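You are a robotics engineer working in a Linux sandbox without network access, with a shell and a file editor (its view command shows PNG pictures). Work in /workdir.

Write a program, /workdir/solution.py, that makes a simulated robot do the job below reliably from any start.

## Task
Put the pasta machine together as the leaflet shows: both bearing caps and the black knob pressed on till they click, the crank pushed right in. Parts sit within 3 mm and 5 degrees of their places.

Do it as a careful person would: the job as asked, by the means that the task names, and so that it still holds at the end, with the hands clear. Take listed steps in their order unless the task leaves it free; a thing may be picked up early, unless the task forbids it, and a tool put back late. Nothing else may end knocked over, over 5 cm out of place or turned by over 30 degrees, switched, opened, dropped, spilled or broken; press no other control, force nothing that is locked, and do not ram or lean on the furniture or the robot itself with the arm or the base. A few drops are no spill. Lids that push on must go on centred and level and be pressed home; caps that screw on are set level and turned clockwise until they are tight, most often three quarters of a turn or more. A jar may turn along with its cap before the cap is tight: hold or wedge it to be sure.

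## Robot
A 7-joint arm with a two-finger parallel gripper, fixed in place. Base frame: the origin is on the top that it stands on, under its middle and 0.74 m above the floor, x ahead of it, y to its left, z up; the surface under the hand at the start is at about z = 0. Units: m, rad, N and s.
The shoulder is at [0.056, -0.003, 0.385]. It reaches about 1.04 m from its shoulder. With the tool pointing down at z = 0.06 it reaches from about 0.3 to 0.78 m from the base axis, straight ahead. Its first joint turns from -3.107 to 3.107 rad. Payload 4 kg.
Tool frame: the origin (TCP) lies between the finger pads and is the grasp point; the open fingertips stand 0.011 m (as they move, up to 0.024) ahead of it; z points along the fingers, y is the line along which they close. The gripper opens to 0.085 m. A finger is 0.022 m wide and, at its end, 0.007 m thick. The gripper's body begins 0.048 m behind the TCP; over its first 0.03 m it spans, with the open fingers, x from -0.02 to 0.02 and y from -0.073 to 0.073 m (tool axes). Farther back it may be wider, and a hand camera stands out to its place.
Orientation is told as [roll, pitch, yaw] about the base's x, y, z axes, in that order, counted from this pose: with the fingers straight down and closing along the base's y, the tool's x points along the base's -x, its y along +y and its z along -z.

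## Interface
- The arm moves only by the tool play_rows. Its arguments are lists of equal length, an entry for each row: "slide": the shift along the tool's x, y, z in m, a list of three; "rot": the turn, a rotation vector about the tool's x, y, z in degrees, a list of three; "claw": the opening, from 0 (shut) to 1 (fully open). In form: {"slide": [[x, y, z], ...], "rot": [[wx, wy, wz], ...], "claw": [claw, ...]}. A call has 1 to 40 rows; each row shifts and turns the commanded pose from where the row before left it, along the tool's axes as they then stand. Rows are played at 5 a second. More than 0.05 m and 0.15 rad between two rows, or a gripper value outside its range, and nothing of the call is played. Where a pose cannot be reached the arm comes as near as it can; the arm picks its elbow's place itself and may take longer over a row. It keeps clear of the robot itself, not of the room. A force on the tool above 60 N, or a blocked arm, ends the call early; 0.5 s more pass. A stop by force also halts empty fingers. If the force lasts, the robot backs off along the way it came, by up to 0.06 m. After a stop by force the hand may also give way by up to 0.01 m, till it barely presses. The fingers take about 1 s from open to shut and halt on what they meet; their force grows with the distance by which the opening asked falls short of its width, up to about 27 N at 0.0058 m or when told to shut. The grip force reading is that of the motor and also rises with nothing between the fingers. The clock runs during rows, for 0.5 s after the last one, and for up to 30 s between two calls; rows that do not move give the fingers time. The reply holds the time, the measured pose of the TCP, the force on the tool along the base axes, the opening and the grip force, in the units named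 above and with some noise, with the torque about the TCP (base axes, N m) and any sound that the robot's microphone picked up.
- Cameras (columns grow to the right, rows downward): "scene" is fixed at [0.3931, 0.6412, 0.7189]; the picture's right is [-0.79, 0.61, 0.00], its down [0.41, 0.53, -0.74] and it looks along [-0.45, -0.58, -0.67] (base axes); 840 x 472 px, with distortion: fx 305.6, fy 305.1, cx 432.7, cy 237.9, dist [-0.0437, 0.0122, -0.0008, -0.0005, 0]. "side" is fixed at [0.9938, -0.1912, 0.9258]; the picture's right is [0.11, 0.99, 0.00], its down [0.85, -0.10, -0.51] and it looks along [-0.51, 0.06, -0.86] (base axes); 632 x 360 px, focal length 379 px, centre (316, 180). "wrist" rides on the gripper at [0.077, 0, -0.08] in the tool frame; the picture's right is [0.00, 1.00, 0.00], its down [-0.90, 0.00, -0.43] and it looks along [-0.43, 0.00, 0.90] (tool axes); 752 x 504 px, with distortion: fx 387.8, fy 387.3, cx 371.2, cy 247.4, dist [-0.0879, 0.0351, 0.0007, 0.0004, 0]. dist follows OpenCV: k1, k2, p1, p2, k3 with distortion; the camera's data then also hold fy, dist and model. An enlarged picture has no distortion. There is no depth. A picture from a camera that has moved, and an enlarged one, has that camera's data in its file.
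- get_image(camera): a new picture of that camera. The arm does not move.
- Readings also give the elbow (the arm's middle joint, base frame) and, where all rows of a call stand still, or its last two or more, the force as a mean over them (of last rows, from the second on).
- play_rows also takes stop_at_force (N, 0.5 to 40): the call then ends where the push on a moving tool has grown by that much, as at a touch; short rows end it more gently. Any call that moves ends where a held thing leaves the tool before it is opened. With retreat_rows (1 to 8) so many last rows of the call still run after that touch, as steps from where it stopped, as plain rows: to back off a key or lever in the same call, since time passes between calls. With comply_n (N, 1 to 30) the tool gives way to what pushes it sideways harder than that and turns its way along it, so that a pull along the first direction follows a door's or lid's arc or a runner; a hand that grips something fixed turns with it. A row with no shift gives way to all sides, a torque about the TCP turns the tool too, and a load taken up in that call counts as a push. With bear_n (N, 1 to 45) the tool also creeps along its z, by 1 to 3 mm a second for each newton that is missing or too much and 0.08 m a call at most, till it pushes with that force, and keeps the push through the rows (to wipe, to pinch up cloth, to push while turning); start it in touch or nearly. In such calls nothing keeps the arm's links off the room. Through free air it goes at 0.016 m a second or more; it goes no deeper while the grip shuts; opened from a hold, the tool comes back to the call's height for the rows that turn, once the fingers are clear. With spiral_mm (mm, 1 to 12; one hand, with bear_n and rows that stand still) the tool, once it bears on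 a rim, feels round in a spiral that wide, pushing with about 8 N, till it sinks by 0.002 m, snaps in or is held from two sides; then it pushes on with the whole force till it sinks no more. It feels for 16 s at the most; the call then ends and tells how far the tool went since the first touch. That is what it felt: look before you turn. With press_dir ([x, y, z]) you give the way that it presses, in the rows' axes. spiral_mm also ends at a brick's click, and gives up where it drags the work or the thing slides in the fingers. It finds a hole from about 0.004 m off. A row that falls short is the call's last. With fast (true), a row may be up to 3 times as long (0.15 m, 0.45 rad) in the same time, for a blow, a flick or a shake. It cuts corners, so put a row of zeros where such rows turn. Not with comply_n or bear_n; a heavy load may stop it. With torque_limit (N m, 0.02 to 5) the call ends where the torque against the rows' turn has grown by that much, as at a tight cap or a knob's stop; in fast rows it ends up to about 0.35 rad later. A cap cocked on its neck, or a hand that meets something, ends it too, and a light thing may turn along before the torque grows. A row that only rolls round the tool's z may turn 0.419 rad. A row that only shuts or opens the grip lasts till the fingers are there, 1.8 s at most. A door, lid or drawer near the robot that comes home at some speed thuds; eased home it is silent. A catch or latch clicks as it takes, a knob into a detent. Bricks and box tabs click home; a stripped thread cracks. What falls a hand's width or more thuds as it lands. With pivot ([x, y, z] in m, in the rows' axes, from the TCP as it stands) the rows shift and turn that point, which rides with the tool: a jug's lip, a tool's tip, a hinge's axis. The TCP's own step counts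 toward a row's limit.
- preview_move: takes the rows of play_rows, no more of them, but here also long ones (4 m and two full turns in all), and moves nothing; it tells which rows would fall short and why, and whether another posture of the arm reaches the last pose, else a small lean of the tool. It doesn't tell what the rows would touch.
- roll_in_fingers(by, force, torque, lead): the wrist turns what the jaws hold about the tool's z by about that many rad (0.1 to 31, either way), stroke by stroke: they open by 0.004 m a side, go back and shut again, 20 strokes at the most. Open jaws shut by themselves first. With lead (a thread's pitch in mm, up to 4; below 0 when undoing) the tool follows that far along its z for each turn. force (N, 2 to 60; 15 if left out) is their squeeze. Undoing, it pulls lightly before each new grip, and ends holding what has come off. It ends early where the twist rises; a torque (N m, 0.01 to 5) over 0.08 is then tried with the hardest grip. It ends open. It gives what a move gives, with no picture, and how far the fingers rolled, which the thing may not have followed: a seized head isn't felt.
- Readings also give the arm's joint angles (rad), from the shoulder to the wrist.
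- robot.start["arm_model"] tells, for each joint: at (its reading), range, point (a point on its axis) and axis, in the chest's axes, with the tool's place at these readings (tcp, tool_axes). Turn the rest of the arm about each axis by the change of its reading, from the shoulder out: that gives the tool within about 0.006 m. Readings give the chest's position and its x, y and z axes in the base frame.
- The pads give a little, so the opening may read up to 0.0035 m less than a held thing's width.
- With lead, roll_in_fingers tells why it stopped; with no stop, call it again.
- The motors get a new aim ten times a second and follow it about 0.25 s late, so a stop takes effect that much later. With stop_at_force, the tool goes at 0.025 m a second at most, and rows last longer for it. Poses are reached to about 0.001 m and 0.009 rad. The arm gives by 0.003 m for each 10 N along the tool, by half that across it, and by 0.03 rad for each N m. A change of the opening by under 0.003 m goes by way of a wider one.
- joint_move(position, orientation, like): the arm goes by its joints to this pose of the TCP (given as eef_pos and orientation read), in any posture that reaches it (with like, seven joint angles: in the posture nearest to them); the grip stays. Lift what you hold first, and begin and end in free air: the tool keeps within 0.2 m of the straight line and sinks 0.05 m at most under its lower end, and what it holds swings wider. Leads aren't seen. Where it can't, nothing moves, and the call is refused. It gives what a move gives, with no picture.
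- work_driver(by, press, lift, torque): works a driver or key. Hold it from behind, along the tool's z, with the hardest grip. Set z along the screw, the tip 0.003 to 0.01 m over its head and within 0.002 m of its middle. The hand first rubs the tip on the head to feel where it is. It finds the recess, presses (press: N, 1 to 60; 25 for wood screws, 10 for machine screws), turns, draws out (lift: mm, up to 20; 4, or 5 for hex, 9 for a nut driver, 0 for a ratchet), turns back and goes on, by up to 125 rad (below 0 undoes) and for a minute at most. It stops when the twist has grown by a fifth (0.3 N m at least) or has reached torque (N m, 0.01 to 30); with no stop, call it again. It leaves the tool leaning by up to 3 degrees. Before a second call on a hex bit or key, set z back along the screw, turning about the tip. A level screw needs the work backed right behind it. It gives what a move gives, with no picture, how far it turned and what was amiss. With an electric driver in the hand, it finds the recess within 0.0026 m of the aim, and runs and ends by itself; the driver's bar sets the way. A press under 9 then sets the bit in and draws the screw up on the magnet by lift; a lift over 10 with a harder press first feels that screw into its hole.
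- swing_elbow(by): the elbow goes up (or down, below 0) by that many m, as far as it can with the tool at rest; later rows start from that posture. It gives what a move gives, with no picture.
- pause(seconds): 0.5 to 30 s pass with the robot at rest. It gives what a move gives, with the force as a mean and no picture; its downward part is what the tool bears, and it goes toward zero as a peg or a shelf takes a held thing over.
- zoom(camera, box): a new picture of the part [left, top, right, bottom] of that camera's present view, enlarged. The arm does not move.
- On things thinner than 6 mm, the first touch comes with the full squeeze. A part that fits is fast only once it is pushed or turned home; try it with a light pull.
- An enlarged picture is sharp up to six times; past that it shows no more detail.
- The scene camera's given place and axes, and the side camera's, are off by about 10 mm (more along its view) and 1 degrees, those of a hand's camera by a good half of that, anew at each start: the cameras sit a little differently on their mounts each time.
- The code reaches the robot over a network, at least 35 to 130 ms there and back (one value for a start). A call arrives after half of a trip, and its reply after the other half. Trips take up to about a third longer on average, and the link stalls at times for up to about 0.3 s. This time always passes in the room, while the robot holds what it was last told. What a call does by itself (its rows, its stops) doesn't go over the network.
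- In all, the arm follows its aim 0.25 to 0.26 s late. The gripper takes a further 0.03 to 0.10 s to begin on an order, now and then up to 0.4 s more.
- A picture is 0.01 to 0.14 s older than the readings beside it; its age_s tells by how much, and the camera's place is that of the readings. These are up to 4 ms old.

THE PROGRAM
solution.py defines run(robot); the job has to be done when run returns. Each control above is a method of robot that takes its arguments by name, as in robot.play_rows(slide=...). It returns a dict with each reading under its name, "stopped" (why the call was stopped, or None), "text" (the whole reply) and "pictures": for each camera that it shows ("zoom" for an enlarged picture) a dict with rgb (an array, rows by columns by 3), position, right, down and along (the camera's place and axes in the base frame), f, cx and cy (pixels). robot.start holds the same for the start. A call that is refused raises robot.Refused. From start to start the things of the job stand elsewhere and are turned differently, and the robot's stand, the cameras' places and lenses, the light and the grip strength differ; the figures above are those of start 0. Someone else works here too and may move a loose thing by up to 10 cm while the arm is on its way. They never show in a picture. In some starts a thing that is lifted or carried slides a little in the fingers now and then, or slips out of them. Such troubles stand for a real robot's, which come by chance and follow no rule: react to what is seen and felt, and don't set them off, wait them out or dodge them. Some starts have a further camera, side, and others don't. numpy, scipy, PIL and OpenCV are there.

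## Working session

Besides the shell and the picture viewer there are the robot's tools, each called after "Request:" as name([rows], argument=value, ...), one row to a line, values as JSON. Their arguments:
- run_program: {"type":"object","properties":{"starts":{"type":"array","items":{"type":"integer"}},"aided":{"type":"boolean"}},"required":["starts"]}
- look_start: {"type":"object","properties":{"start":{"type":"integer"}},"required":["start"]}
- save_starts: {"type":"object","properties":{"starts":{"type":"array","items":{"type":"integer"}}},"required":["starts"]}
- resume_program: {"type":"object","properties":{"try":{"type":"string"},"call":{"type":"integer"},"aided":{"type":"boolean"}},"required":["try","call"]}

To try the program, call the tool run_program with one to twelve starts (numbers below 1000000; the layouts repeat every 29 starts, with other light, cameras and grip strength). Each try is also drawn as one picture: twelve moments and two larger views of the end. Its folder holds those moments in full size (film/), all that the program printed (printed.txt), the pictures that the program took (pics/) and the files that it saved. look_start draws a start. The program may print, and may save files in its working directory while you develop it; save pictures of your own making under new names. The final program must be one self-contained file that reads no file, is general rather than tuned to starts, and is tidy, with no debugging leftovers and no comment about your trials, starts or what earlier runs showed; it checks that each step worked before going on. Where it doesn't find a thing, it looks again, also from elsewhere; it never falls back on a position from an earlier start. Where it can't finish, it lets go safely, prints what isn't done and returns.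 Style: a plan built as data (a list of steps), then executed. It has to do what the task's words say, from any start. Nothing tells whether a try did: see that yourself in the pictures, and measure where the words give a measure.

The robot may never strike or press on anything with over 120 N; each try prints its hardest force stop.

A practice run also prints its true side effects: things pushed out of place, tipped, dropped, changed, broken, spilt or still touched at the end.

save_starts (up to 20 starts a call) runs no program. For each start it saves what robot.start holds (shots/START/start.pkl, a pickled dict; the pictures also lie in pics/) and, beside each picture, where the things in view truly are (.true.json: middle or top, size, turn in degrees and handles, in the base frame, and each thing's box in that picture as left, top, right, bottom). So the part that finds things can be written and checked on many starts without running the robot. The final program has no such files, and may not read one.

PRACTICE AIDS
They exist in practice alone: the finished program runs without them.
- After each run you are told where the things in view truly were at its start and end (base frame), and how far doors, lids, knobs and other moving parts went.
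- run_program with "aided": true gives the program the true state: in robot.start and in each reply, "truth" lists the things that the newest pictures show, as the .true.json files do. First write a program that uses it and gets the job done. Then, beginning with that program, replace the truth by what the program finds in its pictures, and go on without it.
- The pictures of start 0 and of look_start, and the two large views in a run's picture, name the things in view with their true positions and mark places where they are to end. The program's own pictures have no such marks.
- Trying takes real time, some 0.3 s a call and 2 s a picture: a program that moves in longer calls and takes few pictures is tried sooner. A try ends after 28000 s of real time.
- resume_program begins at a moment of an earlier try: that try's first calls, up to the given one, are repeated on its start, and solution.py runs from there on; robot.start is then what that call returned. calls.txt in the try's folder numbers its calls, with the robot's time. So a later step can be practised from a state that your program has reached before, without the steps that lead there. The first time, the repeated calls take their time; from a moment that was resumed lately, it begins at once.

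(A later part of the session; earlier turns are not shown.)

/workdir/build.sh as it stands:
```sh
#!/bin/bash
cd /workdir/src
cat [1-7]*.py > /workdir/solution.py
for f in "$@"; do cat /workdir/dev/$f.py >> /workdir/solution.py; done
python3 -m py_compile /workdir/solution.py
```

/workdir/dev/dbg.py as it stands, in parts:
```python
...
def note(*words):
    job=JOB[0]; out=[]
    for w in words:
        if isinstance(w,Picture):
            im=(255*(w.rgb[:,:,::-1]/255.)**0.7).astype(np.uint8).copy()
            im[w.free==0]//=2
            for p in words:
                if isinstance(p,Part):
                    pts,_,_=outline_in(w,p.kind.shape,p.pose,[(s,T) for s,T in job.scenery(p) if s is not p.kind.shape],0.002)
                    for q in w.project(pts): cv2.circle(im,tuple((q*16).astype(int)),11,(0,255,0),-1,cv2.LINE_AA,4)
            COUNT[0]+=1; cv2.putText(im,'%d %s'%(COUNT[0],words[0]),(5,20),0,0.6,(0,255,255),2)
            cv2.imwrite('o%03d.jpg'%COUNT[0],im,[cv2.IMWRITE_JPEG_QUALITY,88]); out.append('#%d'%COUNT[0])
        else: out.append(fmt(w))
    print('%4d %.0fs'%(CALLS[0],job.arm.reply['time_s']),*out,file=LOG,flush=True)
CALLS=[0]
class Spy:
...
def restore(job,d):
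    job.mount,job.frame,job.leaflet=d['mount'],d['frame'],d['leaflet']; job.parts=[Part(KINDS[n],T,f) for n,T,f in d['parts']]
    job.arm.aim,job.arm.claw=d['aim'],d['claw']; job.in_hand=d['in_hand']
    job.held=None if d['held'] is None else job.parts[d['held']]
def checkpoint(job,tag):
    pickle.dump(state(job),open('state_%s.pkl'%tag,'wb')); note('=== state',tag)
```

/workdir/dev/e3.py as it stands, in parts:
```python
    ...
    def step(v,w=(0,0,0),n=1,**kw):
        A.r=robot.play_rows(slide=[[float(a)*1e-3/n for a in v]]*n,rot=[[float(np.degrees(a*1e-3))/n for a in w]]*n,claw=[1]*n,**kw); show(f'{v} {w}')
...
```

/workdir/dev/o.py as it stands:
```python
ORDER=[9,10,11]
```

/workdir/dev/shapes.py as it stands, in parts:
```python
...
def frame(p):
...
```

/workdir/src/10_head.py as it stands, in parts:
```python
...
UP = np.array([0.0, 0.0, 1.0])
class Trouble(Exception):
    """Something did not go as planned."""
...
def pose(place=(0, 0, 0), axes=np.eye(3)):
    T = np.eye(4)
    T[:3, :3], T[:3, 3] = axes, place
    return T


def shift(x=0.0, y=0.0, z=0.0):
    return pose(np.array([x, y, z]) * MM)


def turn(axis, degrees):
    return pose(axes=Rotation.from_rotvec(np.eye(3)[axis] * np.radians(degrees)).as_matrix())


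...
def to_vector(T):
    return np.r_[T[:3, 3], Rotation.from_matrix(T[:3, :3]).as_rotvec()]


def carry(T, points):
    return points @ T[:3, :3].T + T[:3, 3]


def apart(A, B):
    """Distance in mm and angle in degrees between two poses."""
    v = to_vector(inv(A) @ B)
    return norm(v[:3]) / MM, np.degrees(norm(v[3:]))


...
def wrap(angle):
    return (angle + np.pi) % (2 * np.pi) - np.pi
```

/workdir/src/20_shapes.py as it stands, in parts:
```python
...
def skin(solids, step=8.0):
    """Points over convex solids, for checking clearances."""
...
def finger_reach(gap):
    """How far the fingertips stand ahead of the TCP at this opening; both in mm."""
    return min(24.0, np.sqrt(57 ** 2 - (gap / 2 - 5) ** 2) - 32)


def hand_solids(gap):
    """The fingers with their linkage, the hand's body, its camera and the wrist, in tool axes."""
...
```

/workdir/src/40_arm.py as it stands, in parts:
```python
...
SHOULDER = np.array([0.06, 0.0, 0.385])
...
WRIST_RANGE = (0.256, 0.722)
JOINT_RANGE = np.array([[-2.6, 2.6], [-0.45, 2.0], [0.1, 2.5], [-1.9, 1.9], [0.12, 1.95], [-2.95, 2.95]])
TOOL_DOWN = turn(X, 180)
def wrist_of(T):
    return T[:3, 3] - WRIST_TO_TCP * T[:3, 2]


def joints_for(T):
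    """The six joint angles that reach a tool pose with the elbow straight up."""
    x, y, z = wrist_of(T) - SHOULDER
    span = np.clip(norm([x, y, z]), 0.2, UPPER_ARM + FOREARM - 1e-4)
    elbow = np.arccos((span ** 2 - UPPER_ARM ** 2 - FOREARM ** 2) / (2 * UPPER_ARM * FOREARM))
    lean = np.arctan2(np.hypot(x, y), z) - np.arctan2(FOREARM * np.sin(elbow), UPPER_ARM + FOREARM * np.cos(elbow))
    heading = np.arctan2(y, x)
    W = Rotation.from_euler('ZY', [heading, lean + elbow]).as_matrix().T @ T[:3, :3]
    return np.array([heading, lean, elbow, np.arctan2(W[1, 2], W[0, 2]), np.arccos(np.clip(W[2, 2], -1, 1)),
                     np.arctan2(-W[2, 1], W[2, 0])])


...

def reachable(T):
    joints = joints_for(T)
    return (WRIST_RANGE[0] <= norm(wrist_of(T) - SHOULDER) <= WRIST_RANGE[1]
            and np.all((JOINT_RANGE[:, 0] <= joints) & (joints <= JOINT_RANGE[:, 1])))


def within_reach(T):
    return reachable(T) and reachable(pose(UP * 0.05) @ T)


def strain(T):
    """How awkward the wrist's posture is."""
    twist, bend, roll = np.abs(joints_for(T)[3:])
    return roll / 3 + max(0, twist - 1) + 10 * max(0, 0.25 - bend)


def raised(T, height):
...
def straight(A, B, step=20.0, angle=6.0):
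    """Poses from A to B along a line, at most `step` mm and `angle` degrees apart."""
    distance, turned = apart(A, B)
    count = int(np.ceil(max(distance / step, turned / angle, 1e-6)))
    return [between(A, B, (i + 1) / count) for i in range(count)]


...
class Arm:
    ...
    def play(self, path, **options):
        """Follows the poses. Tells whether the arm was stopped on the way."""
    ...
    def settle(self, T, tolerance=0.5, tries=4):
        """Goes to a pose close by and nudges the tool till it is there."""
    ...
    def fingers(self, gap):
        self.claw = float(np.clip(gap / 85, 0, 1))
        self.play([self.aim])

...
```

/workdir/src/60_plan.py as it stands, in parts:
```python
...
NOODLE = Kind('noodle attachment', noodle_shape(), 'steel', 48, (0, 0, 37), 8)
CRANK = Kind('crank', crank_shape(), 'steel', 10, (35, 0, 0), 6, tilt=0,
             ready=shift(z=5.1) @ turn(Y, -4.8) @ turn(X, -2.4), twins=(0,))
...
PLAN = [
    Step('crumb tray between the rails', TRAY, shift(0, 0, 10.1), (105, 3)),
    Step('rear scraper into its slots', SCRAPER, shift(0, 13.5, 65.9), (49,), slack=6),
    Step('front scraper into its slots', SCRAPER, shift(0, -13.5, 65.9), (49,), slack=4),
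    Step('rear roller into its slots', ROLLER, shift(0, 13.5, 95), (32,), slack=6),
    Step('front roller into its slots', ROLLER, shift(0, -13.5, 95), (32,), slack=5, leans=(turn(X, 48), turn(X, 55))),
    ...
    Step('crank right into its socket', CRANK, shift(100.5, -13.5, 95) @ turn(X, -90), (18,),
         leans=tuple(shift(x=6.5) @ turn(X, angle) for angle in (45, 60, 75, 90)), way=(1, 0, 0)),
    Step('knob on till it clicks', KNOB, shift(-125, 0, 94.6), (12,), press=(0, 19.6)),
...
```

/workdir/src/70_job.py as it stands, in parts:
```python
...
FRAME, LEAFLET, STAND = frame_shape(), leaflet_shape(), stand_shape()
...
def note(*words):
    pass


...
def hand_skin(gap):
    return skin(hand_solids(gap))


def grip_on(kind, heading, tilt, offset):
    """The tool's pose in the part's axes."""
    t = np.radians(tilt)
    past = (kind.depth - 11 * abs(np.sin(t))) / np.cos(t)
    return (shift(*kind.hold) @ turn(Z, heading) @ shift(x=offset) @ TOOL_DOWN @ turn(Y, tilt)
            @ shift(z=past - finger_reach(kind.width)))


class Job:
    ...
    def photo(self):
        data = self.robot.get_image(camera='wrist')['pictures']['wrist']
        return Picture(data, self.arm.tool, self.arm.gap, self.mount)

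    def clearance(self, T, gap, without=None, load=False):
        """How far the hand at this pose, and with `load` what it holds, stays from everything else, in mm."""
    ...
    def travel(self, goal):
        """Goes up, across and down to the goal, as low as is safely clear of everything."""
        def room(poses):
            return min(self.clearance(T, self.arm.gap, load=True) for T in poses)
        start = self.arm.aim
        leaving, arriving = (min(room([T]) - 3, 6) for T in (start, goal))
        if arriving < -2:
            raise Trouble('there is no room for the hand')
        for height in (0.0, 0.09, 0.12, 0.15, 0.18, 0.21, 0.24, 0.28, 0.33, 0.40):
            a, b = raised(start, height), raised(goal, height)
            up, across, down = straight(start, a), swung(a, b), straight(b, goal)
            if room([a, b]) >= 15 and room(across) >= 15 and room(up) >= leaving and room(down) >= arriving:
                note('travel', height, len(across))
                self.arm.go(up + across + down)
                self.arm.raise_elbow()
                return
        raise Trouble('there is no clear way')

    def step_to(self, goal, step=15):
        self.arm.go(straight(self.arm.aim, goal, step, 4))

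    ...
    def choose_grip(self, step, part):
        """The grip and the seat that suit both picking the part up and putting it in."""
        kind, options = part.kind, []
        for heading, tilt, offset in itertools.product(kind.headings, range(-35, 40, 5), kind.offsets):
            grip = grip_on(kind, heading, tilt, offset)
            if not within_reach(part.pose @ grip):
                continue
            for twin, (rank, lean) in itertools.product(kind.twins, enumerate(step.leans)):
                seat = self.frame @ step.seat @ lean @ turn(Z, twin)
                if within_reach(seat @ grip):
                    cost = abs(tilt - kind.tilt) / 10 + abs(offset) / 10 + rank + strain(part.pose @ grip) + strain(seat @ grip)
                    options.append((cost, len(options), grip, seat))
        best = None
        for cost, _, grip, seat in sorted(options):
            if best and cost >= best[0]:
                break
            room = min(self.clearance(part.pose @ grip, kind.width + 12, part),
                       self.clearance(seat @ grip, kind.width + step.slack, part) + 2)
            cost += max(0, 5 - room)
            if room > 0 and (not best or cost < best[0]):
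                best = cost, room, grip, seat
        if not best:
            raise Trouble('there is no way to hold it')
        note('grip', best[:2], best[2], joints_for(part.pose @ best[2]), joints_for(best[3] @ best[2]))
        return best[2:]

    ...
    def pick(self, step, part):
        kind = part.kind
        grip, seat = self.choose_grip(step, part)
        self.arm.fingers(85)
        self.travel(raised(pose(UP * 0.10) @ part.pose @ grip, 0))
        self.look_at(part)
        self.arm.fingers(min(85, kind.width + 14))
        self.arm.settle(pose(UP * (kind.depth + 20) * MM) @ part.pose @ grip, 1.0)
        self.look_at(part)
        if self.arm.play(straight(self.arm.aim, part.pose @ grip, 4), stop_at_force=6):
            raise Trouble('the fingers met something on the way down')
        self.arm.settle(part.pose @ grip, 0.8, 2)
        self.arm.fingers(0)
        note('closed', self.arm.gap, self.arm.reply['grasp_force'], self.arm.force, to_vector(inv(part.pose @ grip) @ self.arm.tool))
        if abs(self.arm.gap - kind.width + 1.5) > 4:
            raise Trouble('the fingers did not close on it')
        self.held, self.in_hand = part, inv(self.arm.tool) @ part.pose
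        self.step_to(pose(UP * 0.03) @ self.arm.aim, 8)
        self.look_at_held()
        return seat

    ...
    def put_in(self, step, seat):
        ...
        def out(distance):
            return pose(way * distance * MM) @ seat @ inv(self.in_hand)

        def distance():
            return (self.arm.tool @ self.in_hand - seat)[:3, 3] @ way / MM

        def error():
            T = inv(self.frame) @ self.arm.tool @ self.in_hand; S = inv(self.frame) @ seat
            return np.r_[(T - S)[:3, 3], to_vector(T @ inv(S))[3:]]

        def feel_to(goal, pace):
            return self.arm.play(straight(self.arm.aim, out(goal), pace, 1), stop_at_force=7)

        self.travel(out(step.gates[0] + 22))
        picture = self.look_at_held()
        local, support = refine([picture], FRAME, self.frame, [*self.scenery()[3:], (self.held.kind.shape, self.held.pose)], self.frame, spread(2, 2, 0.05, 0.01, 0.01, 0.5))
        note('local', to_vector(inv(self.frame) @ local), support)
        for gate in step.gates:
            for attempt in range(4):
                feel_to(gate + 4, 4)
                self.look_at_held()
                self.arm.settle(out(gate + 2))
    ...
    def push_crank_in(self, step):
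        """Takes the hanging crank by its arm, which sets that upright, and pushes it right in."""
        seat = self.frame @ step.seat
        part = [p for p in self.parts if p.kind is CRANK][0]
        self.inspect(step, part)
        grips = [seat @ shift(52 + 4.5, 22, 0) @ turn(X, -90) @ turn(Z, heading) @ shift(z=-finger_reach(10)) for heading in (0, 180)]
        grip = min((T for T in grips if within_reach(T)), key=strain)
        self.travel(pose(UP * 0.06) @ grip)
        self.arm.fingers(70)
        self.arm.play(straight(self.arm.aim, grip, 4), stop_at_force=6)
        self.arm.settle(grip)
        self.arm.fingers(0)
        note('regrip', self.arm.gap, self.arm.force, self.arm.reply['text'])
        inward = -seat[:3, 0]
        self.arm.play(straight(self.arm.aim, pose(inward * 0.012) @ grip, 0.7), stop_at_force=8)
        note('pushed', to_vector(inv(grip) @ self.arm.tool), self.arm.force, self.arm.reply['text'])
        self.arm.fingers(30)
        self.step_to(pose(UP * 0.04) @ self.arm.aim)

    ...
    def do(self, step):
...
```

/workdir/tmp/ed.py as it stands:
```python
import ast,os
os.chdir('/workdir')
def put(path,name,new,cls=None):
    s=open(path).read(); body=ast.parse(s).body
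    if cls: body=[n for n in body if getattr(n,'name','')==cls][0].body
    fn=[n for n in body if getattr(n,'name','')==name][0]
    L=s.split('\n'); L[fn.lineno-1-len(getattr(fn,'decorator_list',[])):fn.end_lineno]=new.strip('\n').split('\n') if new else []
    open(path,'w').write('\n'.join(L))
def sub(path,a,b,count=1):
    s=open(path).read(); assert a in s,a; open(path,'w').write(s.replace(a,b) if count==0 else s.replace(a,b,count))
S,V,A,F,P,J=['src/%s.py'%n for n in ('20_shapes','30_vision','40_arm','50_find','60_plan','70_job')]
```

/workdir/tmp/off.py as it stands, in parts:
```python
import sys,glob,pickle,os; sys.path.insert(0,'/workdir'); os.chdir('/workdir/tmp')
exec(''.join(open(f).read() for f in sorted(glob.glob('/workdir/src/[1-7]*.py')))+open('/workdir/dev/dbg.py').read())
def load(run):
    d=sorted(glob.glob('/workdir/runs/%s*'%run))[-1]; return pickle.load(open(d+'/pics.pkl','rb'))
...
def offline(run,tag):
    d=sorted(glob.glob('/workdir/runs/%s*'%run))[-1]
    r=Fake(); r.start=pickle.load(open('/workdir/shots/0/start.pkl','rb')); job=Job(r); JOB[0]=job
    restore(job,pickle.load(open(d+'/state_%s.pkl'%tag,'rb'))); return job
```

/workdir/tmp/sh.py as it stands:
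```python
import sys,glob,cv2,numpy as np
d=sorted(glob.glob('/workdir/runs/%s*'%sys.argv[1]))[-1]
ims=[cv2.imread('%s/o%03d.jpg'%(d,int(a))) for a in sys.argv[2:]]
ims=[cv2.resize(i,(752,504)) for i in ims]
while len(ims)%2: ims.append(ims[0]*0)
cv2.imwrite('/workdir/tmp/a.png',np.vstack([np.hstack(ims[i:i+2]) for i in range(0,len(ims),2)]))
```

```bash
cd /workdir; tail -n +14 runs/015_start0/log.txt | grep -v travel | cut -c1-250; tail -6 runs/015_start2/log.txt | cut -c1-250;  python3 tmp/sh.py 015_start0 10 11; cp tmp/a.png tmp/b.png; python3 tmp/sh.py 014_start2 2 3; python3 -c "
import cv2,numpy as np
cv2.imwrite('tmp/a.png',np.vstack([cv2.imread('tmp/b.png'),cv2.imread('tmp/a.png')]))"
```

```text
  23 50s grip (4.34 22.55) <[-7.63 -0.   53.35] [180.  25. 180.]> [-0.34  0.92  2.44  0.92  0.27 -0.41] [-0.26  1.11  1.17 -0.04  1.4   0.62]
  26 61s look noodle attachment<[223.55  16.87  -0.08] [  0.01  -0.04 129.97]> 0.73 #1
  30 65s look noodle attachment<[223.51  16.98  -0.09] [  0.02  -0.04 129.89]> 0.88 #2
  35 72s closed 48.20 26.40 [ 0.   0.8 -0.1] [[-0.59 -0.49 -0.1 ] [-0.26  0.    0.25]]
  37 73s held noodle attachment<[223.86  17.27  28.97] [ -0.02   0.58 129.82]> #3 0.87 [[ 0.27 -0.35  0.09] [0.07 0.28 0.05]] 0.86 [[ 0.3  -0.37  0.13] [0.11 0.32 0.04]] 48.20 [-0.4  0.2 -5.8]
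  39 79s held noodle attachment<[ 477.98 -134.74   81.52] [ 19.33   0.21 134.94]> #4 0.86 [[ 0.11 -0.03 -0.08] [0.03 0.   0.01]] 0.86 [[ 0.12 -0.04 -0.1 ] [0.06 0.01 0.  ]] 48.20 [ 0.  -0.1 -4.3]
  39 79s local [[ 0.1  -0.17  0.  ] [-0.    0.   -0.06]] 0.88
  41 81s held noodle attachment<[ 478.17 -134.93   63.68] [ 19.34   0.2  134.98]> #5 0.85 [[ 0.04  0.08 -0.05] [-0.02  0.01 -0.03]] 0.85 [[ 0.03  0.08 -0.05] [-0.07 -0.   -0.01]] 48.20 [ 0.   0.4 -5.6]
  46 85s settled [[ 0.3  -0.29  8.52] [ 0.28 -0.16 -0.02]]
  47 86s entered [[ 0.36 -0.19  1.76] [ 0.15 -0.03  0.08]] [ 1.8  0.8 -6.2] 
  48 86s held noodle attachment<[ 479.59 -135.31   55.29] [ 19.3   -0.03 135.12]> #6 0.83 [[-0.02 -0.09 -0.05] [-0.13 -0.04  0.08]] 0.84 [[-0.05 -0.12 -0.12] [-0.21 -0.07  0.12]] 48.20 [ 1.8  0.8 -6.2]
  49 88s down [[-0.   -0.47  0.8 ] [0.32 0.06 0.05]] [-0.8 -0.5 -2.3] stopped in row 5: TOUCH
  50 88s held noodle attachment<[ 480.07 -135.43   54.26] [ 19.34   0.17 135.14]> #7 0.87 [[-0.01 -0.01  0.03] [-0.02  0.09  0.02]] 0.86 [[ 0.   -0.02  0.06] [-0.04  0.13  0.03]] 48.20 [-0.8 -0.5 -2.3]
  50 88s at [[-0.04 -0.46  0.78] [0.35 0.14 0.08]]
  51 90s open 53.80 [-0.5  0.3  0.1] 
  57 99s single noodle attachment<[ 485.24 -129.32   39.32] [ -0.03  -0.35 134.99]> 0.87 #8 [[ 0.62  0.35 -0.69] [-0.03 -0.38 -0.07]]
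  57 99s single noodle attachment<[ 485.32 -129.49   40.2 ] [ -0.18   0.26 135.18]> 0.88 #9 [[0.44 0.41 0.18] [-0.18  0.24  0.11]]
  57 99s seated noodle attachment<[ 485.56 -129.52   40.13] [ -0.13  -0.08 135.  ]> 0.85 [[0.25 0.27 0.12] [-0.12 -0.11 -0.06]]
  57 99s === state 10
  57 99s STEP crank right into its socket [('noodle attachment', [0.485, -0.129, 0.066], [0.2, 0.048, 0.051], 135.0, 0), ('pasta machine frame', [0.455, -0.172, 0.058], [0.268, 0.16, 0.115], 135.0, 0)]
  57 99s grip (7.64 0.32) <[35.  0. 18.] [180.   0.   0.]> [-1.01  0.9   2.2   0.13  0.14  2.74] [-1.1   0.95  2.45  1.52  0.74  1.21]
  62 118s look crank<[ 258.57 -283.61    5.08] [ -2.4   -4.8  138.12]> 0.75 #10
  65 122s look crank<[ 258.98 -283.69    5.07] [ -2.41  -4.81 138.11]> 0.83 #11
  66 124s TROUBLE the fingers met something on the way down
  66 124s TROUBLE the fingers met something on the way down
  59 109s look crank<[ 253.57 -170.33    5.1 ] [ -2.39  -4.8  139.21]> 0.80 #10
  63 115s look crank<[ 253.93 -170.2     5.1 ] [ -2.39  -4.8  139.17]> 0.76 #11
  66 119s closed 10.00 29.80 [-0.6 -0.9 -0.5] [[-0.25  0.47  0.09] [-0.11  0.3   0.01]]
  68 120s held crank<[ 254.06 -171.09   36.03] [ -2.39  -4.76 138.94]> #12 0.83 [[0.06 0.37 0.06] [-0.   -0.    0.32]] 0.80 [[-0.15  0.44  0.93] [-0.72  0.33  0.51]] 10.00 [-0.1 -0.4 -0.6]
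  68 120s TROUBLE there is no clear way
  68 120s TROUBLE there is no clear way
```

View /workdir/tmp/a.png

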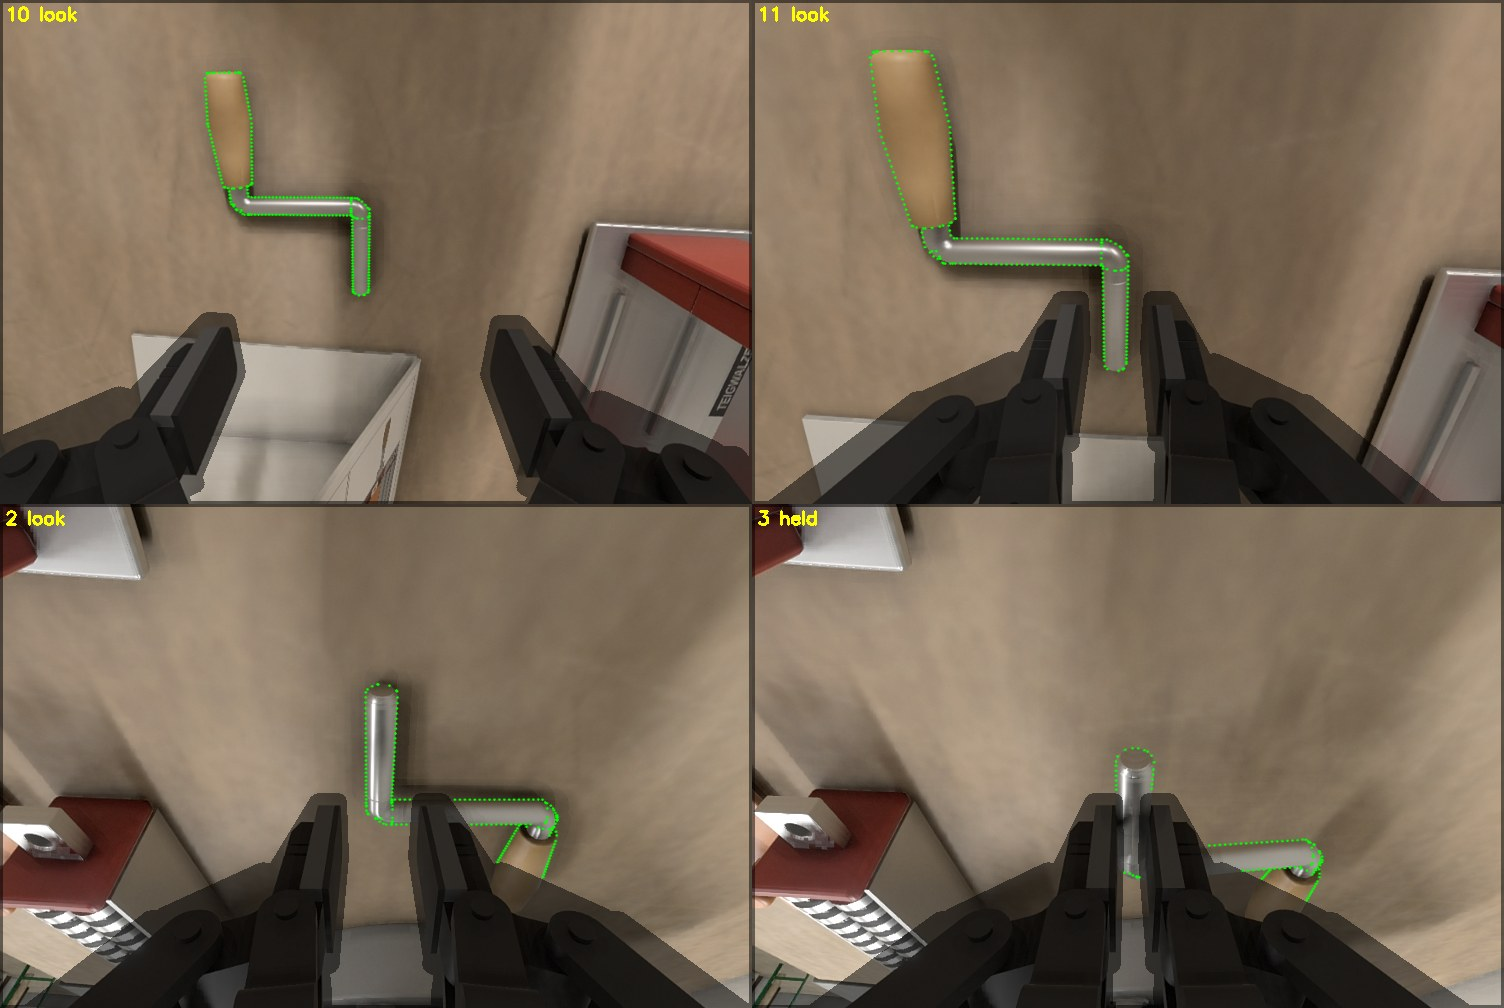

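```bash
cd /workdir/tmp; cat > d3.py <<'E'
from off import *
job=offline('015_start2',10); step=PLAN[10]
for ang in (45,55,60,75,90):
  for h in (0,180):
    for t in (-25,-15,0,15,25):
        g=grip_on(CRANK,h,t,0); seat=job.frame@step.seat@shift(x=6.5)@turn(X,ang); T=seat@g; H=pose(job.frame[:3,0]*0.03)@T
        if reachable(T) and reachable(H): 
            pts=carry(T,hand_skin(18)); d=[FRAME.distance(carry(inv(job.frame)@T,skin([s])),0.03)*1e3 for s in hand_solids(18)]
            print(ang,h,t,joints_for(T),'%.1f'%job.clearance(T,18),int(np.argmin(d)))
E
python3 d3.py
```

```text
45 0 15 [-1.    0.94  2.19  0.98  0.83  1.84] 3.3 0
45 0 25 [-0.94  0.98  2.01  0.75  0.98  2.1 ] -0.0 6
45 180 -25 [-0.94  0.98  2.01  0.75  0.98 -1.04] -0.0 7
45 180 -15 [-1.    0.94  2.19  0.98  0.83 -1.3 ] 3.3 0
55 0 15 [-0.88  0.83  2.23  0.95  0.71  2.04] 3.3 0
55 0 25 [-0.84  0.89  2.04  0.7   0.88  2.31] 1.2 0
55 180 -25 [-0.84  0.89  2.04  0.7   0.88 -0.83] 1.2 0
55 180 -15 [-0.88  0.83  2.23  0.95  0.71 -1.1 ] 3.3 0
60 0 15 [-0.81  0.78  2.23  0.91  0.65  2.17] 3.3 0
60 0 25 [-0.78  0.86  2.05  0.65  0.84  2.43] 1.2 0
60 180 -25 [-0.78  0.86  2.05  0.65  0.84 -0.71] 1.2 0
60 180 -15 [-0.81  0.78  2.23  0.91  0.65 -0.97] 3.3 0
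75 0 15 [-0.58  0.69  2.21  0.62  0.54  2.73] 3.3 0
75 0 25 [-0.6   0.78  2.03  0.45  0.78  2.87] 1.2 0
75 180 -25 [-0.6   0.78  2.03  0.45  0.78 -0.27] 1.2 0
75 180 -15 [-0.58  0.69  2.21  0.62  0.54 -0.41] 3.3 0
90 0 15 [-0.36  0.68  2.12  0.2   0.58 -2.9 ] 3.3 0
90 180 -25 [-0.42  0.78  1.96  0.21  0.83  0.19] 1.2 0
90 180 -15 [-0.36  0.68  2.12  0.2   0.58  0.25] 3.3 0
```

```bash
cd /workdir/tmp; python3 - <<'E'
from ed import *
sub(P,"(35, 0, 0), 6,","(35, 0, 0), 5.5,")
sub(P,"shift(x=6.5) @ turn(X, angle) for angle in (45, 60, 75, 90)","shift(x=8.5) @ turn(X, angle) for angle in (45, 60, 75)")
sub(P,"(18,)","(16,)")
sub(J,"if within_reach(seat @ grip):","if within_reach(seat @ grip) and reachable(pose(self.frame[:3, :3] @ step.way * 0.04) @ seat @ grip):")
sub(J,"""        if self.arm.play(straight(self.arm.aim, part.pose @ grip, 4), stop_at_force=6):
            raise Trouble('the fingers met something on the way down')
        self.arm.settle(part.pose @ grip, 0.8, 2)
""","""        if self.arm.play(straight(self.arm.aim, part.pose @ grip, 4), stop_at_force=6):
            note('met', to_vector(inv(part.pose @ grip) @ self.arm.tool), self.arm.force)
            if apart(self.arm.tool, part.pose @ grip)[0] > 2.5:
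                raise Trouble('the fingers met something on the way down')
        else:
            self.arm.settle(part.pose @ grip, 0.8, 2)
""")
sub(J,"shift(52 + 4.5, 22, 0)","shift(52 + 6, 22, 0)")
sub(J,"""turn(Z, heading) @ shift(z=-finger_reach(10)) for heading in (0, 180)]""","""turn(Z, heading) @ turn(Y, tilt) @ shift(z=-finger_reach(10)) for heading in (0, 180) for tilt in (-10, 0, 10)]""")
E
cd ..; cat > dev/r.py <<'E'
def run(robot):
    spy=Spy(robot); job=Job(spy); JOB[0]=job
    restore(job,pickle.load(open(STATE,'rb')))
    try:
        for i in ORDER:
            step=PLAN[i]; note('STEP',step.title); job.do(step); checkpoint(job,i+1); note(spy.truth and [t for t in spy.truth if t['name'] in (step.kind.name,'pasta machine frame')])
    except Trouble as e: note('TROUBLE',e); print('TROUBLE',e)
    finally: pickle.dump(spy.pics,open('pics.pkl','wb'))
E
echo "ORDER=[10,11]; STATE='/workdir/runs/015_start0/state_10.pkl'" > dev/o.py; ./build.sh dbg r o
```

```text
(no output)
```

Request:
resume_program(try="015_start0", call=57, aided=true)

```text
start 0: the program ran to its end; ended at 99 s after 0 calls; force stops 0; side effects: none; picture: runs/016_start0/film.png
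truly, at the start (base frame, m): crumb tray middle [0.391, 0.101, 0.01], turned 142.0 degrees; scraper middle [0.745, -0.231, 0.012], turned 124.0 degrees; steel roller middle [0.66, -0.338, 0.02], turned 40.0 degrees; scraper middle [0.703, -0.27, 0.012], turned 138.0 degrees; steel roller middle [0.615, -0.376, 0.02], turned 40.0 degrees; hopper middle [0.582, -0.459, 0.023], turned 129.0 degrees; hopper lid middle [0.325, 0.04, 0.017], turned 143.0 degrees; noodle attachment middle [0.223, 0.017, 0.026], turned 130.0 degrees; crank middle [0.187, -0.269, 0.009], turned 138.0 degrees; bearing cap middle [0.545, -0.098, 0.021], turned -151.0 degrees; bearing cap middle [0.571, -0.031, 0.021], turned -151.0 degrees; gap knob middle [0.623, -0.089, 0.01], turned -47.0 degrees; leaflet middle [0.394, -0.508, 0.133], turned 132.0 degrees; pasta machine frame middle [0.455, -0.172, 0.058], turned 135.0 degrees
truly, at the end (base frame, m): crumb tray middle [0.391, 0.101, 0.01], turned 142.0 degrees; scraper middle [0.745, -0.231, 0.012], turned 124.0 degrees; steel roller middle [0.66, -0.338, 0.02], turned 40.0 degrees; scraper middle [0.703, -0.27, 0.012], turned 138.0 degrees; steel roller middle [0.615, -0.376, 0.02], turned 40.0 degrees; hopper middle [0.582, -0.459, 0.023], turned 129.0 degrees; hopper lid middle [0.325, 0.04, 0.017], turned 143.0 degrees; noodle attachment middle [0.485, -0.129, 0.079], turned 135.0 degrees; crank middle [0.187, -0.269, 0.009], turned 138.0 degrees; bearing cap middle [0.545, -0.098, 0.021], turned -151.0 degrees; bearing cap middle [0.571, -0.031, 0.021], turned -151.0 degrees; gap knob middle [0.623, -0.089, 0.01], turned -47.0 degrees; pasta machine frame middle [0.455, -0.172, 0.058], turned 135.0 degrees; roller rest middle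 [0.638, -0.357, 0.007], turned 130.0 degrees; leaflet middle [0.394, -0.508, 0.133], turned 132.0 degrees
TROUBLE there is no way to hold it
```

```bash
cd /workdir/tmp; python3 - <<'E'
from ed import *
sub(A,"""    return np.array([heading, lean, elbow, np.arctan2(W[1, 2], W[0, 2]), np.arccos(np.clip(W[2, 2], -1, 1)),
                     np.arctan2(-W[2, 1], W[2, 0])])""","""    twist, bend, roll = np.arctan2(W[1, 2], W[0, 2]), np.arccos(np.clip(W[2, 2], -1, 1)), np.arctan2(-W[2, 1], W[2, 0])
    if bend < STRAIGHT_WRIST and abs(twist) > np.pi / 2:
        twist, bend, roll = wrap(twist + np.pi), -bend, wrap(roll + np.pi)
    return np.array([heading, lean, elbow, twist, bend, roll])""")
sub(A,"[0.12, 1.95]","[-STRAIGHT_WRIST, 1.95]")
sub(A,"JOINT_RANGE = ","STRAIGHT_WRIST = 0.2\nJOINT_RANGE = ")
put(A,'reachable','''
def reachable(T):
    joints = joints_for(T)
    twist, bend, roll = joints[3:]
    return (WRIST_RANGE[0] <= norm(wrist_of(T) - SHOULDER) <= WRIST_RANGE[1]
            and np.all((JOINT_RANGE[:, 0] <= joints) & (joints <= JOINT_RANGE[:, 1]))
            and (bend > STRAIGHT_WRIST or abs(twist + roll) < JOINT_RANGE[5, 1]))
''')
put(A,'strain','''
def strain(T):
    """How awkward the wrist's posture is."""
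    twist, bend, roll = joints_for(T)[3:]
    return abs(roll) / 3 + (max(0, abs(twist) - 1) if bend > STRAIGHT_WRIST else 0.8 + 2 * (STRAIGHT_WRIST - bend))
''')
sub(J,"step.way * 0.04)","step.way * 0.03)")
sub(J,"out(step.gates[0] + 22)","out(step.gates[0] + 14)")
sub(J,"room([a, b]) >= 15 and room(across) >= 15","room([a, b]) >= 15 and room(across) >= 15")
sub(P,"(45, 60, 75)","(45, 60, 75, 90)")
sub('dev/dbg.py',"print('%4d %.0fs'%(CALLS[0],job.arm.reply['time_s']),*out","if words[0] in ('closed','settled'): out.append(str(np.array(job.arm.reply['joint angles'])))\n    print('%4d %.0fs'%(CALLS[0],job.arm.reply['time_s']),*out")
E
cd ..; ./build.sh dbg r o
```

```text
(no output)
```

Request:
resume_program(try="015_start0", call=57, aided=true)

```text
start 0: the program ran to its end; ended at 252 s after 90 calls; force stops 0; side effects: none; picture: runs/017_start0/film.png
truly, at the start (base frame, m): crumb tray middle [0.391, 0.101, 0.01], turned 142.0 degrees; scraper middle [0.745, -0.231, 0.012], turned 124.0 degrees; steel roller middle [0.66, -0.338, 0.02], turned 40.0 degrees; scraper middle [0.703, -0.27, 0.012], turned 138.0 degrees; steel roller middle [0.615, -0.376, 0.02], turned 40.0 degrees; hopper middle [0.582, -0.459, 0.023], turned 129.0 degrees; hopper lid middle [0.325, 0.04, 0.017], turned 143.0 degrees; noodle attachment middle [0.223, 0.017, 0.026], turned 130.0 degrees; crank middle [0.187, -0.269, 0.009], turned 138.0 degrees; bearing cap middle [0.545, -0.098, 0.021], turned -151.0 degrees; bearing cap middle [0.571, -0.031, 0.021], turned -151.0 degrees; gap knob middle [0.623, -0.089, 0.01], turned -47.0 degrees; leaflet middle [0.394, -0.508, 0.133], turned 132.0 degrees; pasta machine frame middle [0.455, -0.172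, 0.058], turned 135.0 degrees
truly, at the end (base frame, m): crumb tray middle [0.391, 0.101, 0.01], turned 142.0 degrees; scraper middle [0.745, -0.231, 0.012], turned 124.0 degrees; steel roller middle [0.66, -0.338, 0.02], turned 40.0 degrees; scraper middle [0.703, -0.27, 0.012], turned 138.0 degrees; steel roller middle [0.615, -0.376, 0.02], turned 40.0 degrees; hopper middle [0.582, -0.459, 0.023], turned 129.0 degrees; hopper lid middle [0.325, 0.04, 0.017], turned 143.0 degrees; noodle attachment middle [0.486, -0.129, 0.066], turned 135.0 degrees; crank middle [0.324, -0.051, 0.055], turned 135.0 degrees; bearing cap middle [0.545, -0.098, 0.021], turned -151.0 degrees; bearing cap middle [0.571, -0.031, 0.021], turned -151.0 degrees; gap knob middle [0.523, -0.269, 0.105], turned -76.0 degrees; pasta machine frame middle [0.455, -0.172, 0.058], turned 135.0 degrees; roller rest middle [0.638, -0.357, 0.007], turned 130.0 degrees; leaflet middle [0.394, -0.508, 0.133], turned 132.0 degrees
```

```bash
cd /workdir; cut -c1-250 runs/017_start0/log.txt
```

```text
   0 99s STEP crank right into its socket
   0 99s grip (11.28 0.28) <[35.   0.  18.5] [180.   0.   0.]> [-1.01  0.89  2.2   0.13  0.14  2.74] [-0.24  0.6   2.37 -0.    0.17 -2.6 ]
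   1 100s travel 0.24 55
   5 117s look crank<[ 258.5  -283.81    5.1 ] [ -2.4  -4.8 138.2]> 0.81 #1
   9 122s look crank<[ 258.76 -283.35    5.12] [ -2.41  -4.81 138.13]> 0.86 #2
  14 128s closed 10.10 26.90 [-1.1 -0.3  0.3] [[-0.04  0.38  0.29] [-0.11  0.06 -0.04]] [-0.9   0.9   0.14  2.21 -0.75  0.19 -2.13]
  16 129s held crank<[ 259.5  -283.41   36.21] [ -2.61  -4.72 138.19]> #3 0.89 [[-0.07  0.33  0.08] [-0.08 -0.03 -0.06]] 0.88 [[-0.18  0.22  0.33] [ 0.01 -0.11 -0.08]] 10.10 [-0.2  0.  -0.4]
  16 129s travel 0.28 73
  20 151s held crank<[345.52 -71.58  94.65] [ -2.78   0.9  134.44]> #4 0.40 [[ 0.41 -0.23  0.34] [-0.74 -0.18  0.18]] 0.92 [[-0.2   0.11  0.21] [-3.03 -0.93  0.35]] 10.10 [-0.6  0.5 -1.3]
  20 151s local [[ 0.88 -0.45  0.  ] [-0.   -0.   -0.08]] 0.82
  22 152s held crank<[353.08 -78.81  94.7 ] [ -0.01   0.19 134.89]> #5 0.92 [[ 0.09 -0.29 -0.04] [ 0.01  0.03 -0.  ]] 0.92 [[ 0.08 -0.28 -0.08] [-0.01  0.07  0.03]] 10.10 [ 0.1 -0.2 -0.6]
  27 156s settled [[17.68  0.24  0.02] [-0.07  0.28  0.34]] [-0.27  0.61 -0.13  2.38  0.49  0.23  2.05]
  28 158s entered [[11.71 -0.44  0.15] [0.11 0.17 0.06]] [-0.6 -0.5 -0.8] 
  29 158s held crank<[359.45 -85.36  95.11] [ -0.05   0.22 135.03]> #6 0.88 [[-0.02  0.03  0.  ] [-0.16 -0.02  0.08]] 0.89 [[ 0.23  0.07 -0.58] [-0.59 -0.28 -0.1 ]] 10.10 [-0.6 -0.5 -0.8]
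  31 161s down [[-2.81 -0.33  0.25] [-0.05  0.2  -0.03]] [-1.3 -0.2 -0.1] 
  32 161s held crank<[369.67 -95.69  95.22] [ -0.19   0.2  135.02]> #7 0.87 [[-0.03  0.   -0.02] [-0.13  0.02  0.01]] 0.88 [[ 0.26  0.06 -0.71] [-0.64 -0.28 -0.22]] 10.10 [-1.3 -0.2 -0.1]
  32 161s at [[-2.84 -0.33  0.26] [-0.18  0.18 -0.04]]
  33 162s open 18.00 [ 0.8  0.6 -0.3] 
  34 164s travel 0.15 2
  37 166s travel 0.00 23
  39 172s single crank<[370.56 -96.32  91.96] [-83.27  -0.33 136.32]> 0.83 #8 [[ 4.58  3.   -0.51] [ 6.74 -1.28 -0.29]]
  39 172s single crank<[364.65 -95.1   93.75] [-84.39   3.92 136.34]> 0.87 #9 [[9.63 1.2  2.8 ] [ 5.57 -1.08  3.95]]
  39 172s seated crank<[366.8  -92.66  96.05] [-83.13   4.29 136.46]> 0.88 [[ 9.83 -1.09 -0.44] [ 6.82 -1.13  4.34]]
  39 172s travel 0.00 20
  47 188s regrip 9.80 [ 1.   1.5 -0.1] 
  48 190s pushed [[ 1.5  0.1 -0.7] [-0.06 -0.11 -0.32]] [-0.3  1.   0.5] stopped in row 10: TOUCH
  50 193s travel 0.00 3
  54 197s travel 0.00 20
  56 202s single crank<[ 374.04 -100.46   93.56] [-89.85   0.6  135.15]> 0.91 #10 [[-0.8   1.4  -0.04] [ 0.15 -0.09  0.58]]
  56 202s single crank<[366.48 -95.07  94.64] [-90.73   3.85 135.05]> 0.90 #11 [[8.35 0.32 1.49] [-0.73 -0.01  3.82]]
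  56 202s seated crank<[366.28 -95.41  94.41] [-91.     3.73 134.95]> 0.90 [[8.26 0.54 1.87] [-1.    0.08  3.71]]
  56 202s === state 11
  56 202s [{'name': 'crank', 'centre': [0.325, -0.051, 0.055], 'size': [0.126, 0.022, 0.085], 'yaw': 135.0, 'tilt': 4, 'foot_top_z': [0.009, 0.102]}, {'name': 'pasta machine frame', 'centre': [0.455, -0.172, 0.058], 'size': [0.268, 0.16, 0.115], 'yaw
  56 202s STEP knob on till it clicks
  56 202s grip (0.13 8.21) <[-0.    0.   28.93] [180.   0.  30.]> [-0.16  1.08  1.38 -0.    0.68  0.14] [-0.53  0.86  1.52 -0.    0.76  0.26]
  57 203s travel 0.15 15
  59 208s look gap knob<[623.11 -89.63   0.  ] [  0.    -0.   -47.07]> 0.94 #12
  63 212s look gap knob<[623.06 -89.7    0.02] [  0.    -0.   -46.75]> 0.84 #13
  66 216s closed 32.10 26.90 [-0.3 -0.5  0.1] [[ 0.11 -0.45  0.84] [-0.29 -0.    0.13]] [-0.03  1.09  0.24  1.38 -0.32  0.71  0.09]
  68 218s held gap knob<[623.45 -89.11  30.18] [  1.46  -2.75 -46.77]> #14 0.87 [[ 0.2  -0.12  0.11] [ 0.03  0.01 -0.  ]] 0.97 [[-0.28 -0.13  0.45] [-0.11  3.11 -0.  ]] 32.10 [ 0.4 -0.3  0.1]
  68 218s travel 0.18 9
  71 223s held gap knob<[ 524.55 -267.89  121.31] [  0.25  -0.29 -74.76]> #15 0.98 [[ 0.09 -0.09  0.08] [ 0.01  0.07 -0.  ]] 1.00 [[-0.1  -0.09  0.34] [ 0.14  0.78 -0.14]] 32.10 [ 0.4 -0.2  0.5]
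  71 223s local [[-0.15  0.1  -0.01] [-0.   -0.    0.09]] 0.87
  73 225s held gap knob<[ 523.16 -268.39  111.17] [ -0.01  -0.03 -75.15]> #16 0.99 [[-0.16 -0.13 -0.04] [ 0.01  0.04 -0.  ]] 0.96 [[ 0.11 -0.14 -0.49] [0.13 0.52 0.  ]] 32.10 [-0.4  0.2 -0.2]
  74 226s settled [[ 0.45  0.08 14.1 ] [ 0.03 -0.01 -0.21]] [-0.39  0.87  0.25  1.45 -0.26  0.91 -0.07]
  75 227s entered [[-0.26  0.36  8.6 ] [ 0.03 -0.01 -0.21]] [-0.2  0.4  0.1] 
  76 227s held gap knob<[ 523.47 -269.17  103.43] [ -0.02  -0.01 -75.15]> #17 1.00 [[-0.02 -0.01 -0.16] [-0.   -0.02  0.  ]] 1.00 [[ 0.81  0.04 -1.22] [ 0.03  0.27 -0.07]] 32.10 [-0.2  0.4  0.1]
  78 230s down [[0.39 0.02 0.07] [ 0.08 -0.03 -0.32]] [0.1 0.6 0.1] heard: snap | stopped in row 6: TOUCH
  79 230s held gap knob<[ 523.98 -269.37   95.6 ] [  1.44  -2.6  -75.28]> #18 0.85 [[ 0.08  0.08 -0.05] [-0. -0.  0.]] 0.98 [[ 0.48  0.11 -0.88] [ 0.04  2.97 -0.  ]] 32.10 [0.1 0.6 0.1]
  79 230s at [[-0.75  0.13  0.93] [ 0.06  2.94 -0.31]]
  80 231s open 40.00 [-0.2 -0.5 -0.4] 
  84 242s press [[ 5.53 -0.   -1.38] [0.17 0.69 0.  ]] [-2.2  2.   5.3] stopped in row 35: TOUCH
  85 243s travel 0.18 2
  88 246s travel 0.00 20
  90 252s single gap knob<[ 523.89 -269.09   95.37] [ -0.08   1.62 134.87]> 0.90 #19 [[-0.49 -0.    0.71] [-0.07  1.59 -0.19]]
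  90 252s single gap knob<[ 523.79 -268.55   94.76] [  0.7    0.43 135.3 ]> 0.91 #20 [[-0.04 -0.32  0.09] [0.7  0.41 0.23]]
  90 252s seated gap knob<[ 523.73 -268.8    94.72] [  0.54   1.52 135.31]> 0.91 [[-0.17 -0.1   0.06] [0.54 1.49 0.24]]
  90 252s === state 12
  90 252s [{'name': 'gap knob', 'centre': [0.523, -0.269, 0.105], 'size': [0.032, 0.032, 0.02], 'yaw': -76.0, 'tilt': 0, 'foot_top_z': [0.095, 0.115]}, {'name': 'pasta machine frame', 'centre': [0.455, -0.172, 0.058], 'size': [0.268, 0.16, 0.115], 'y
```

```bash
cd /workdir; cat > dev/x1.py <<'E'
def run(robot):
    spy=Spy(robot); job=Job(spy); JOB[0]=job
    d=pickle.load(open('/workdir/runs/015_start0/state_10.pkl','rb')); job.frame,job.mount,job.leaflet=d['frame'],d['mount'],d['leaflet']
    arm=job.arm; arm.claw=0; inward=-job.frame[:3,0]
    def tr(tag):
        job.photo(); note(tag,inv(job.frame)@arm.tool,arm.force,arm.reply['text'],[(carry(inv(job.frame),np.array(t['centre']))*1e3,t['size'],t['tilt'],t['foot_top_z']) for t in spy.truth if t['name'] in ('crank','pasta machine frame')])
    tr('start')
    for k in range(4):
        arm.play(straight(arm.aim,pose(inward*0.003)@arm.aim,0.5),stop_at_force=8); tr('push')
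    arm.fingers(20); tr('open')
    job.step_to(pose(UP*0.05)@arm.aim); arm.fingers(85); tr('up')
    spy.pause(seconds=5); tr('later')
E
./build.sh dbg x1
```

```text
(no output)
```

Request:
resume_program(try="017_start0", call=88, aided=true)

```text
start 0: the program ran to its end; ended at 179 s after 16 calls; force stops 0; side effects: none; picture: runs/018_start0/film.png
truly, at the start (base frame, m): crumb tray middle [0.391, 0.101, 0.01], turned 142.0 degrees; scraper middle [0.745, -0.231, 0.012], turned 124.0 degrees; steel roller middle [0.66, -0.338, 0.02], turned 40.0 degrees; scraper middle [0.703, -0.27, 0.012], turned 138.0 degrees; steel roller middle [0.615, -0.376, 0.02], turned 40.0 degrees; hopper middle [0.582, -0.459, 0.023], turned 129.0 degrees; hopper lid middle [0.325, 0.04, 0.017], turned 143.0 degrees; noodle attachment middle [0.223, 0.017, 0.026], turned 130.0 degrees; crank middle [0.187, -0.269, 0.009], turned 138.0 degrees; bearing cap middle [0.545, -0.098, 0.021], turned -151.0 degrees; bearing cap middle [0.571, -0.031, 0.021], turned -151.0 degrees; gap knob middle [0.623, -0.089, 0.01], turned -47.0 degrees; leaflet middle [0.394, -0.508, 0.133], turned 132.0 degrees; pasta machine frame middle [0.455, -0.172, 0.058], turned 135.0 degrees
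truly, at the end (base frame, m): crumb tray middle [0.391, 0.101, 0.01], turned 142.0 degrees; scraper middle [0.745, -0.231, 0.012], turned 124.0 degrees; steel roller middle [0.66, -0.338, 0.02], turned 40.0 degrees; scraper middle [0.703, -0.27, 0.012], turned 138.0 degrees; steel roller middle [0.615, -0.376, 0.02], turned 40.0 degrees; hopper middle [0.582, -0.459, 0.023], turned 129.0 degrees; hopper lid middle [0.325, 0.04, 0.017], turned 143.0 degrees; noodle attachment middle [0.485, -0.13, 0.066], turned 135.0 degrees; crank middle [0.326, -0.052, 0.055], turned 135.0 degrees; bearing cap middle [0.545, -0.098, 0.021], turned -151.0 degrees; bearing cap middle [0.571, -0.031, 0.021], turned -151.0 degrees; gap knob middle [0.623, -0.089, 0.01], turned -47.0 degrees; pasta machine frame middle [0.455, -0.173, 0.058], turned 135.0 degrees; roller rest middle [0.638, -0.357, 0.007], turned 130.0 degrees; leaflet middle [0.394, -0.508, 0.133], turned 132.0 degrees
```

```bash
cd /workdir; head -3 runs/017_start0/calls.txt; sed -n '86,90p' runs/017_start0/calls.txt; cut -c1-350 runs/018_start0/log.txt
```

```text
1 0.8 s play_rows
2 9.5 s play_rows
3 10.4 s play_rows
86 158.2 s get_image
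87 159.4 s play_rows
88 161.2 s play_rows
89 161.2 s get_image
90 162.3 s play_rows
   1 161s start <[141.34 -14.87 113.36] [-177.02   -1.06    0.53]> [-1.9  0.1  0.8]  [(array([170.1 ,  22.15,  92.07]), [0.126, 0.022, 0.085], 87, [0.077, 0.107]), (array([ -8.13, -20.08,  57.99]), [0.268, 0.16, 0.115], 0, [0.0, 0.115])]
   3 163s push <[138.72 -15.08 113.46] [-176.9    -1.12    0.42]> [-2.8 -1.8  0.9]  [(array([167.27,  22.15,  92.07]), [0.126, 0.022, 0.085], 87, [0.078, 0.107]), (array([ -8.13, -20.08,  57.99]), [0.268, 0.16, 0.115], 0, [0.0, 0.115])]
   5 165s push <[136.24 -15.15 113.56] [-177.02   -1.12    0.53]> [-2.4  0.6  0.3]  [(array([165.15,  22.86,  92.07]), [0.126, 0.022, 0.085], 87, [0.077, 0.107]), (array([ -8.13, -20.08,  57.99]), [0.268, 0.16, 0.115], 0, [0.0, 0.115])]
   7 166s push <[136.24 -15.15 113.56] [-176.9    -1.23    0.53]> [-5.   3.6  1. ]  [(array([165.15,  22.86,  92.07]), [0.126, 0.022, 0.085], 87, [0.078, 0.107]), (array([ -8.13, -20.08,  57.99]), [0.268, 0.16, 0.115], 0, [0.0, 0.115])]
   9 168s push <[136.17 -15.08 113.56] [-176.9    -1.52    0.65]> [-7.6  8.7  2.1]  [(array([165.15,  22.86,  92.07]), [0.126, 0.022, 0.085], 87, [0.078, 0.107]), (array([ -8.13, -20.08,  57.99]), [0.268, 0.16, 0.115], 0, [0.0, 0.115])]
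  11 170s open <[136.17 -15.22 113.66] [-176.9    -1.4     0.53]> [ 0.8 -0.3 -0.5]  [(array([167.95, -13.91,  56.07]), [0.126, 0.022, 0.085], 3, [0.01, 0.102]), (array([ -8.13, -20.08,  57.99]), [0.268, 0.16, 0.115], 0, [0.0, 0.115])]
  14 173s up <[129.43 -16.13 163.55] [-177.02   -0.94    0.53]> [ 0.6  0.5 -0.2]  [(array([167.95, -13.91,  55.07]), [0.126, 0.022, 0.085], 4, [0.009, 0.102]), (array([ -8.83, -19.37,  57.99]), [0.268, 0.16, 0.115], 0, [0.0, 0.115])]
  16 173s later <[129.43 -16.13 163.55] [-177.02   -0.94    0.53]> [ 0.6  0.5 -0.2]  [(array([167.95, -13.91,  55.07]), [0.126, 0.022, 0.085], 4, [0.009, 0.102]), (array([ -8.83, -19.37,  57.99]), [0.268, 0.16, 0.115], 0, [0.0, 0.115])]
```

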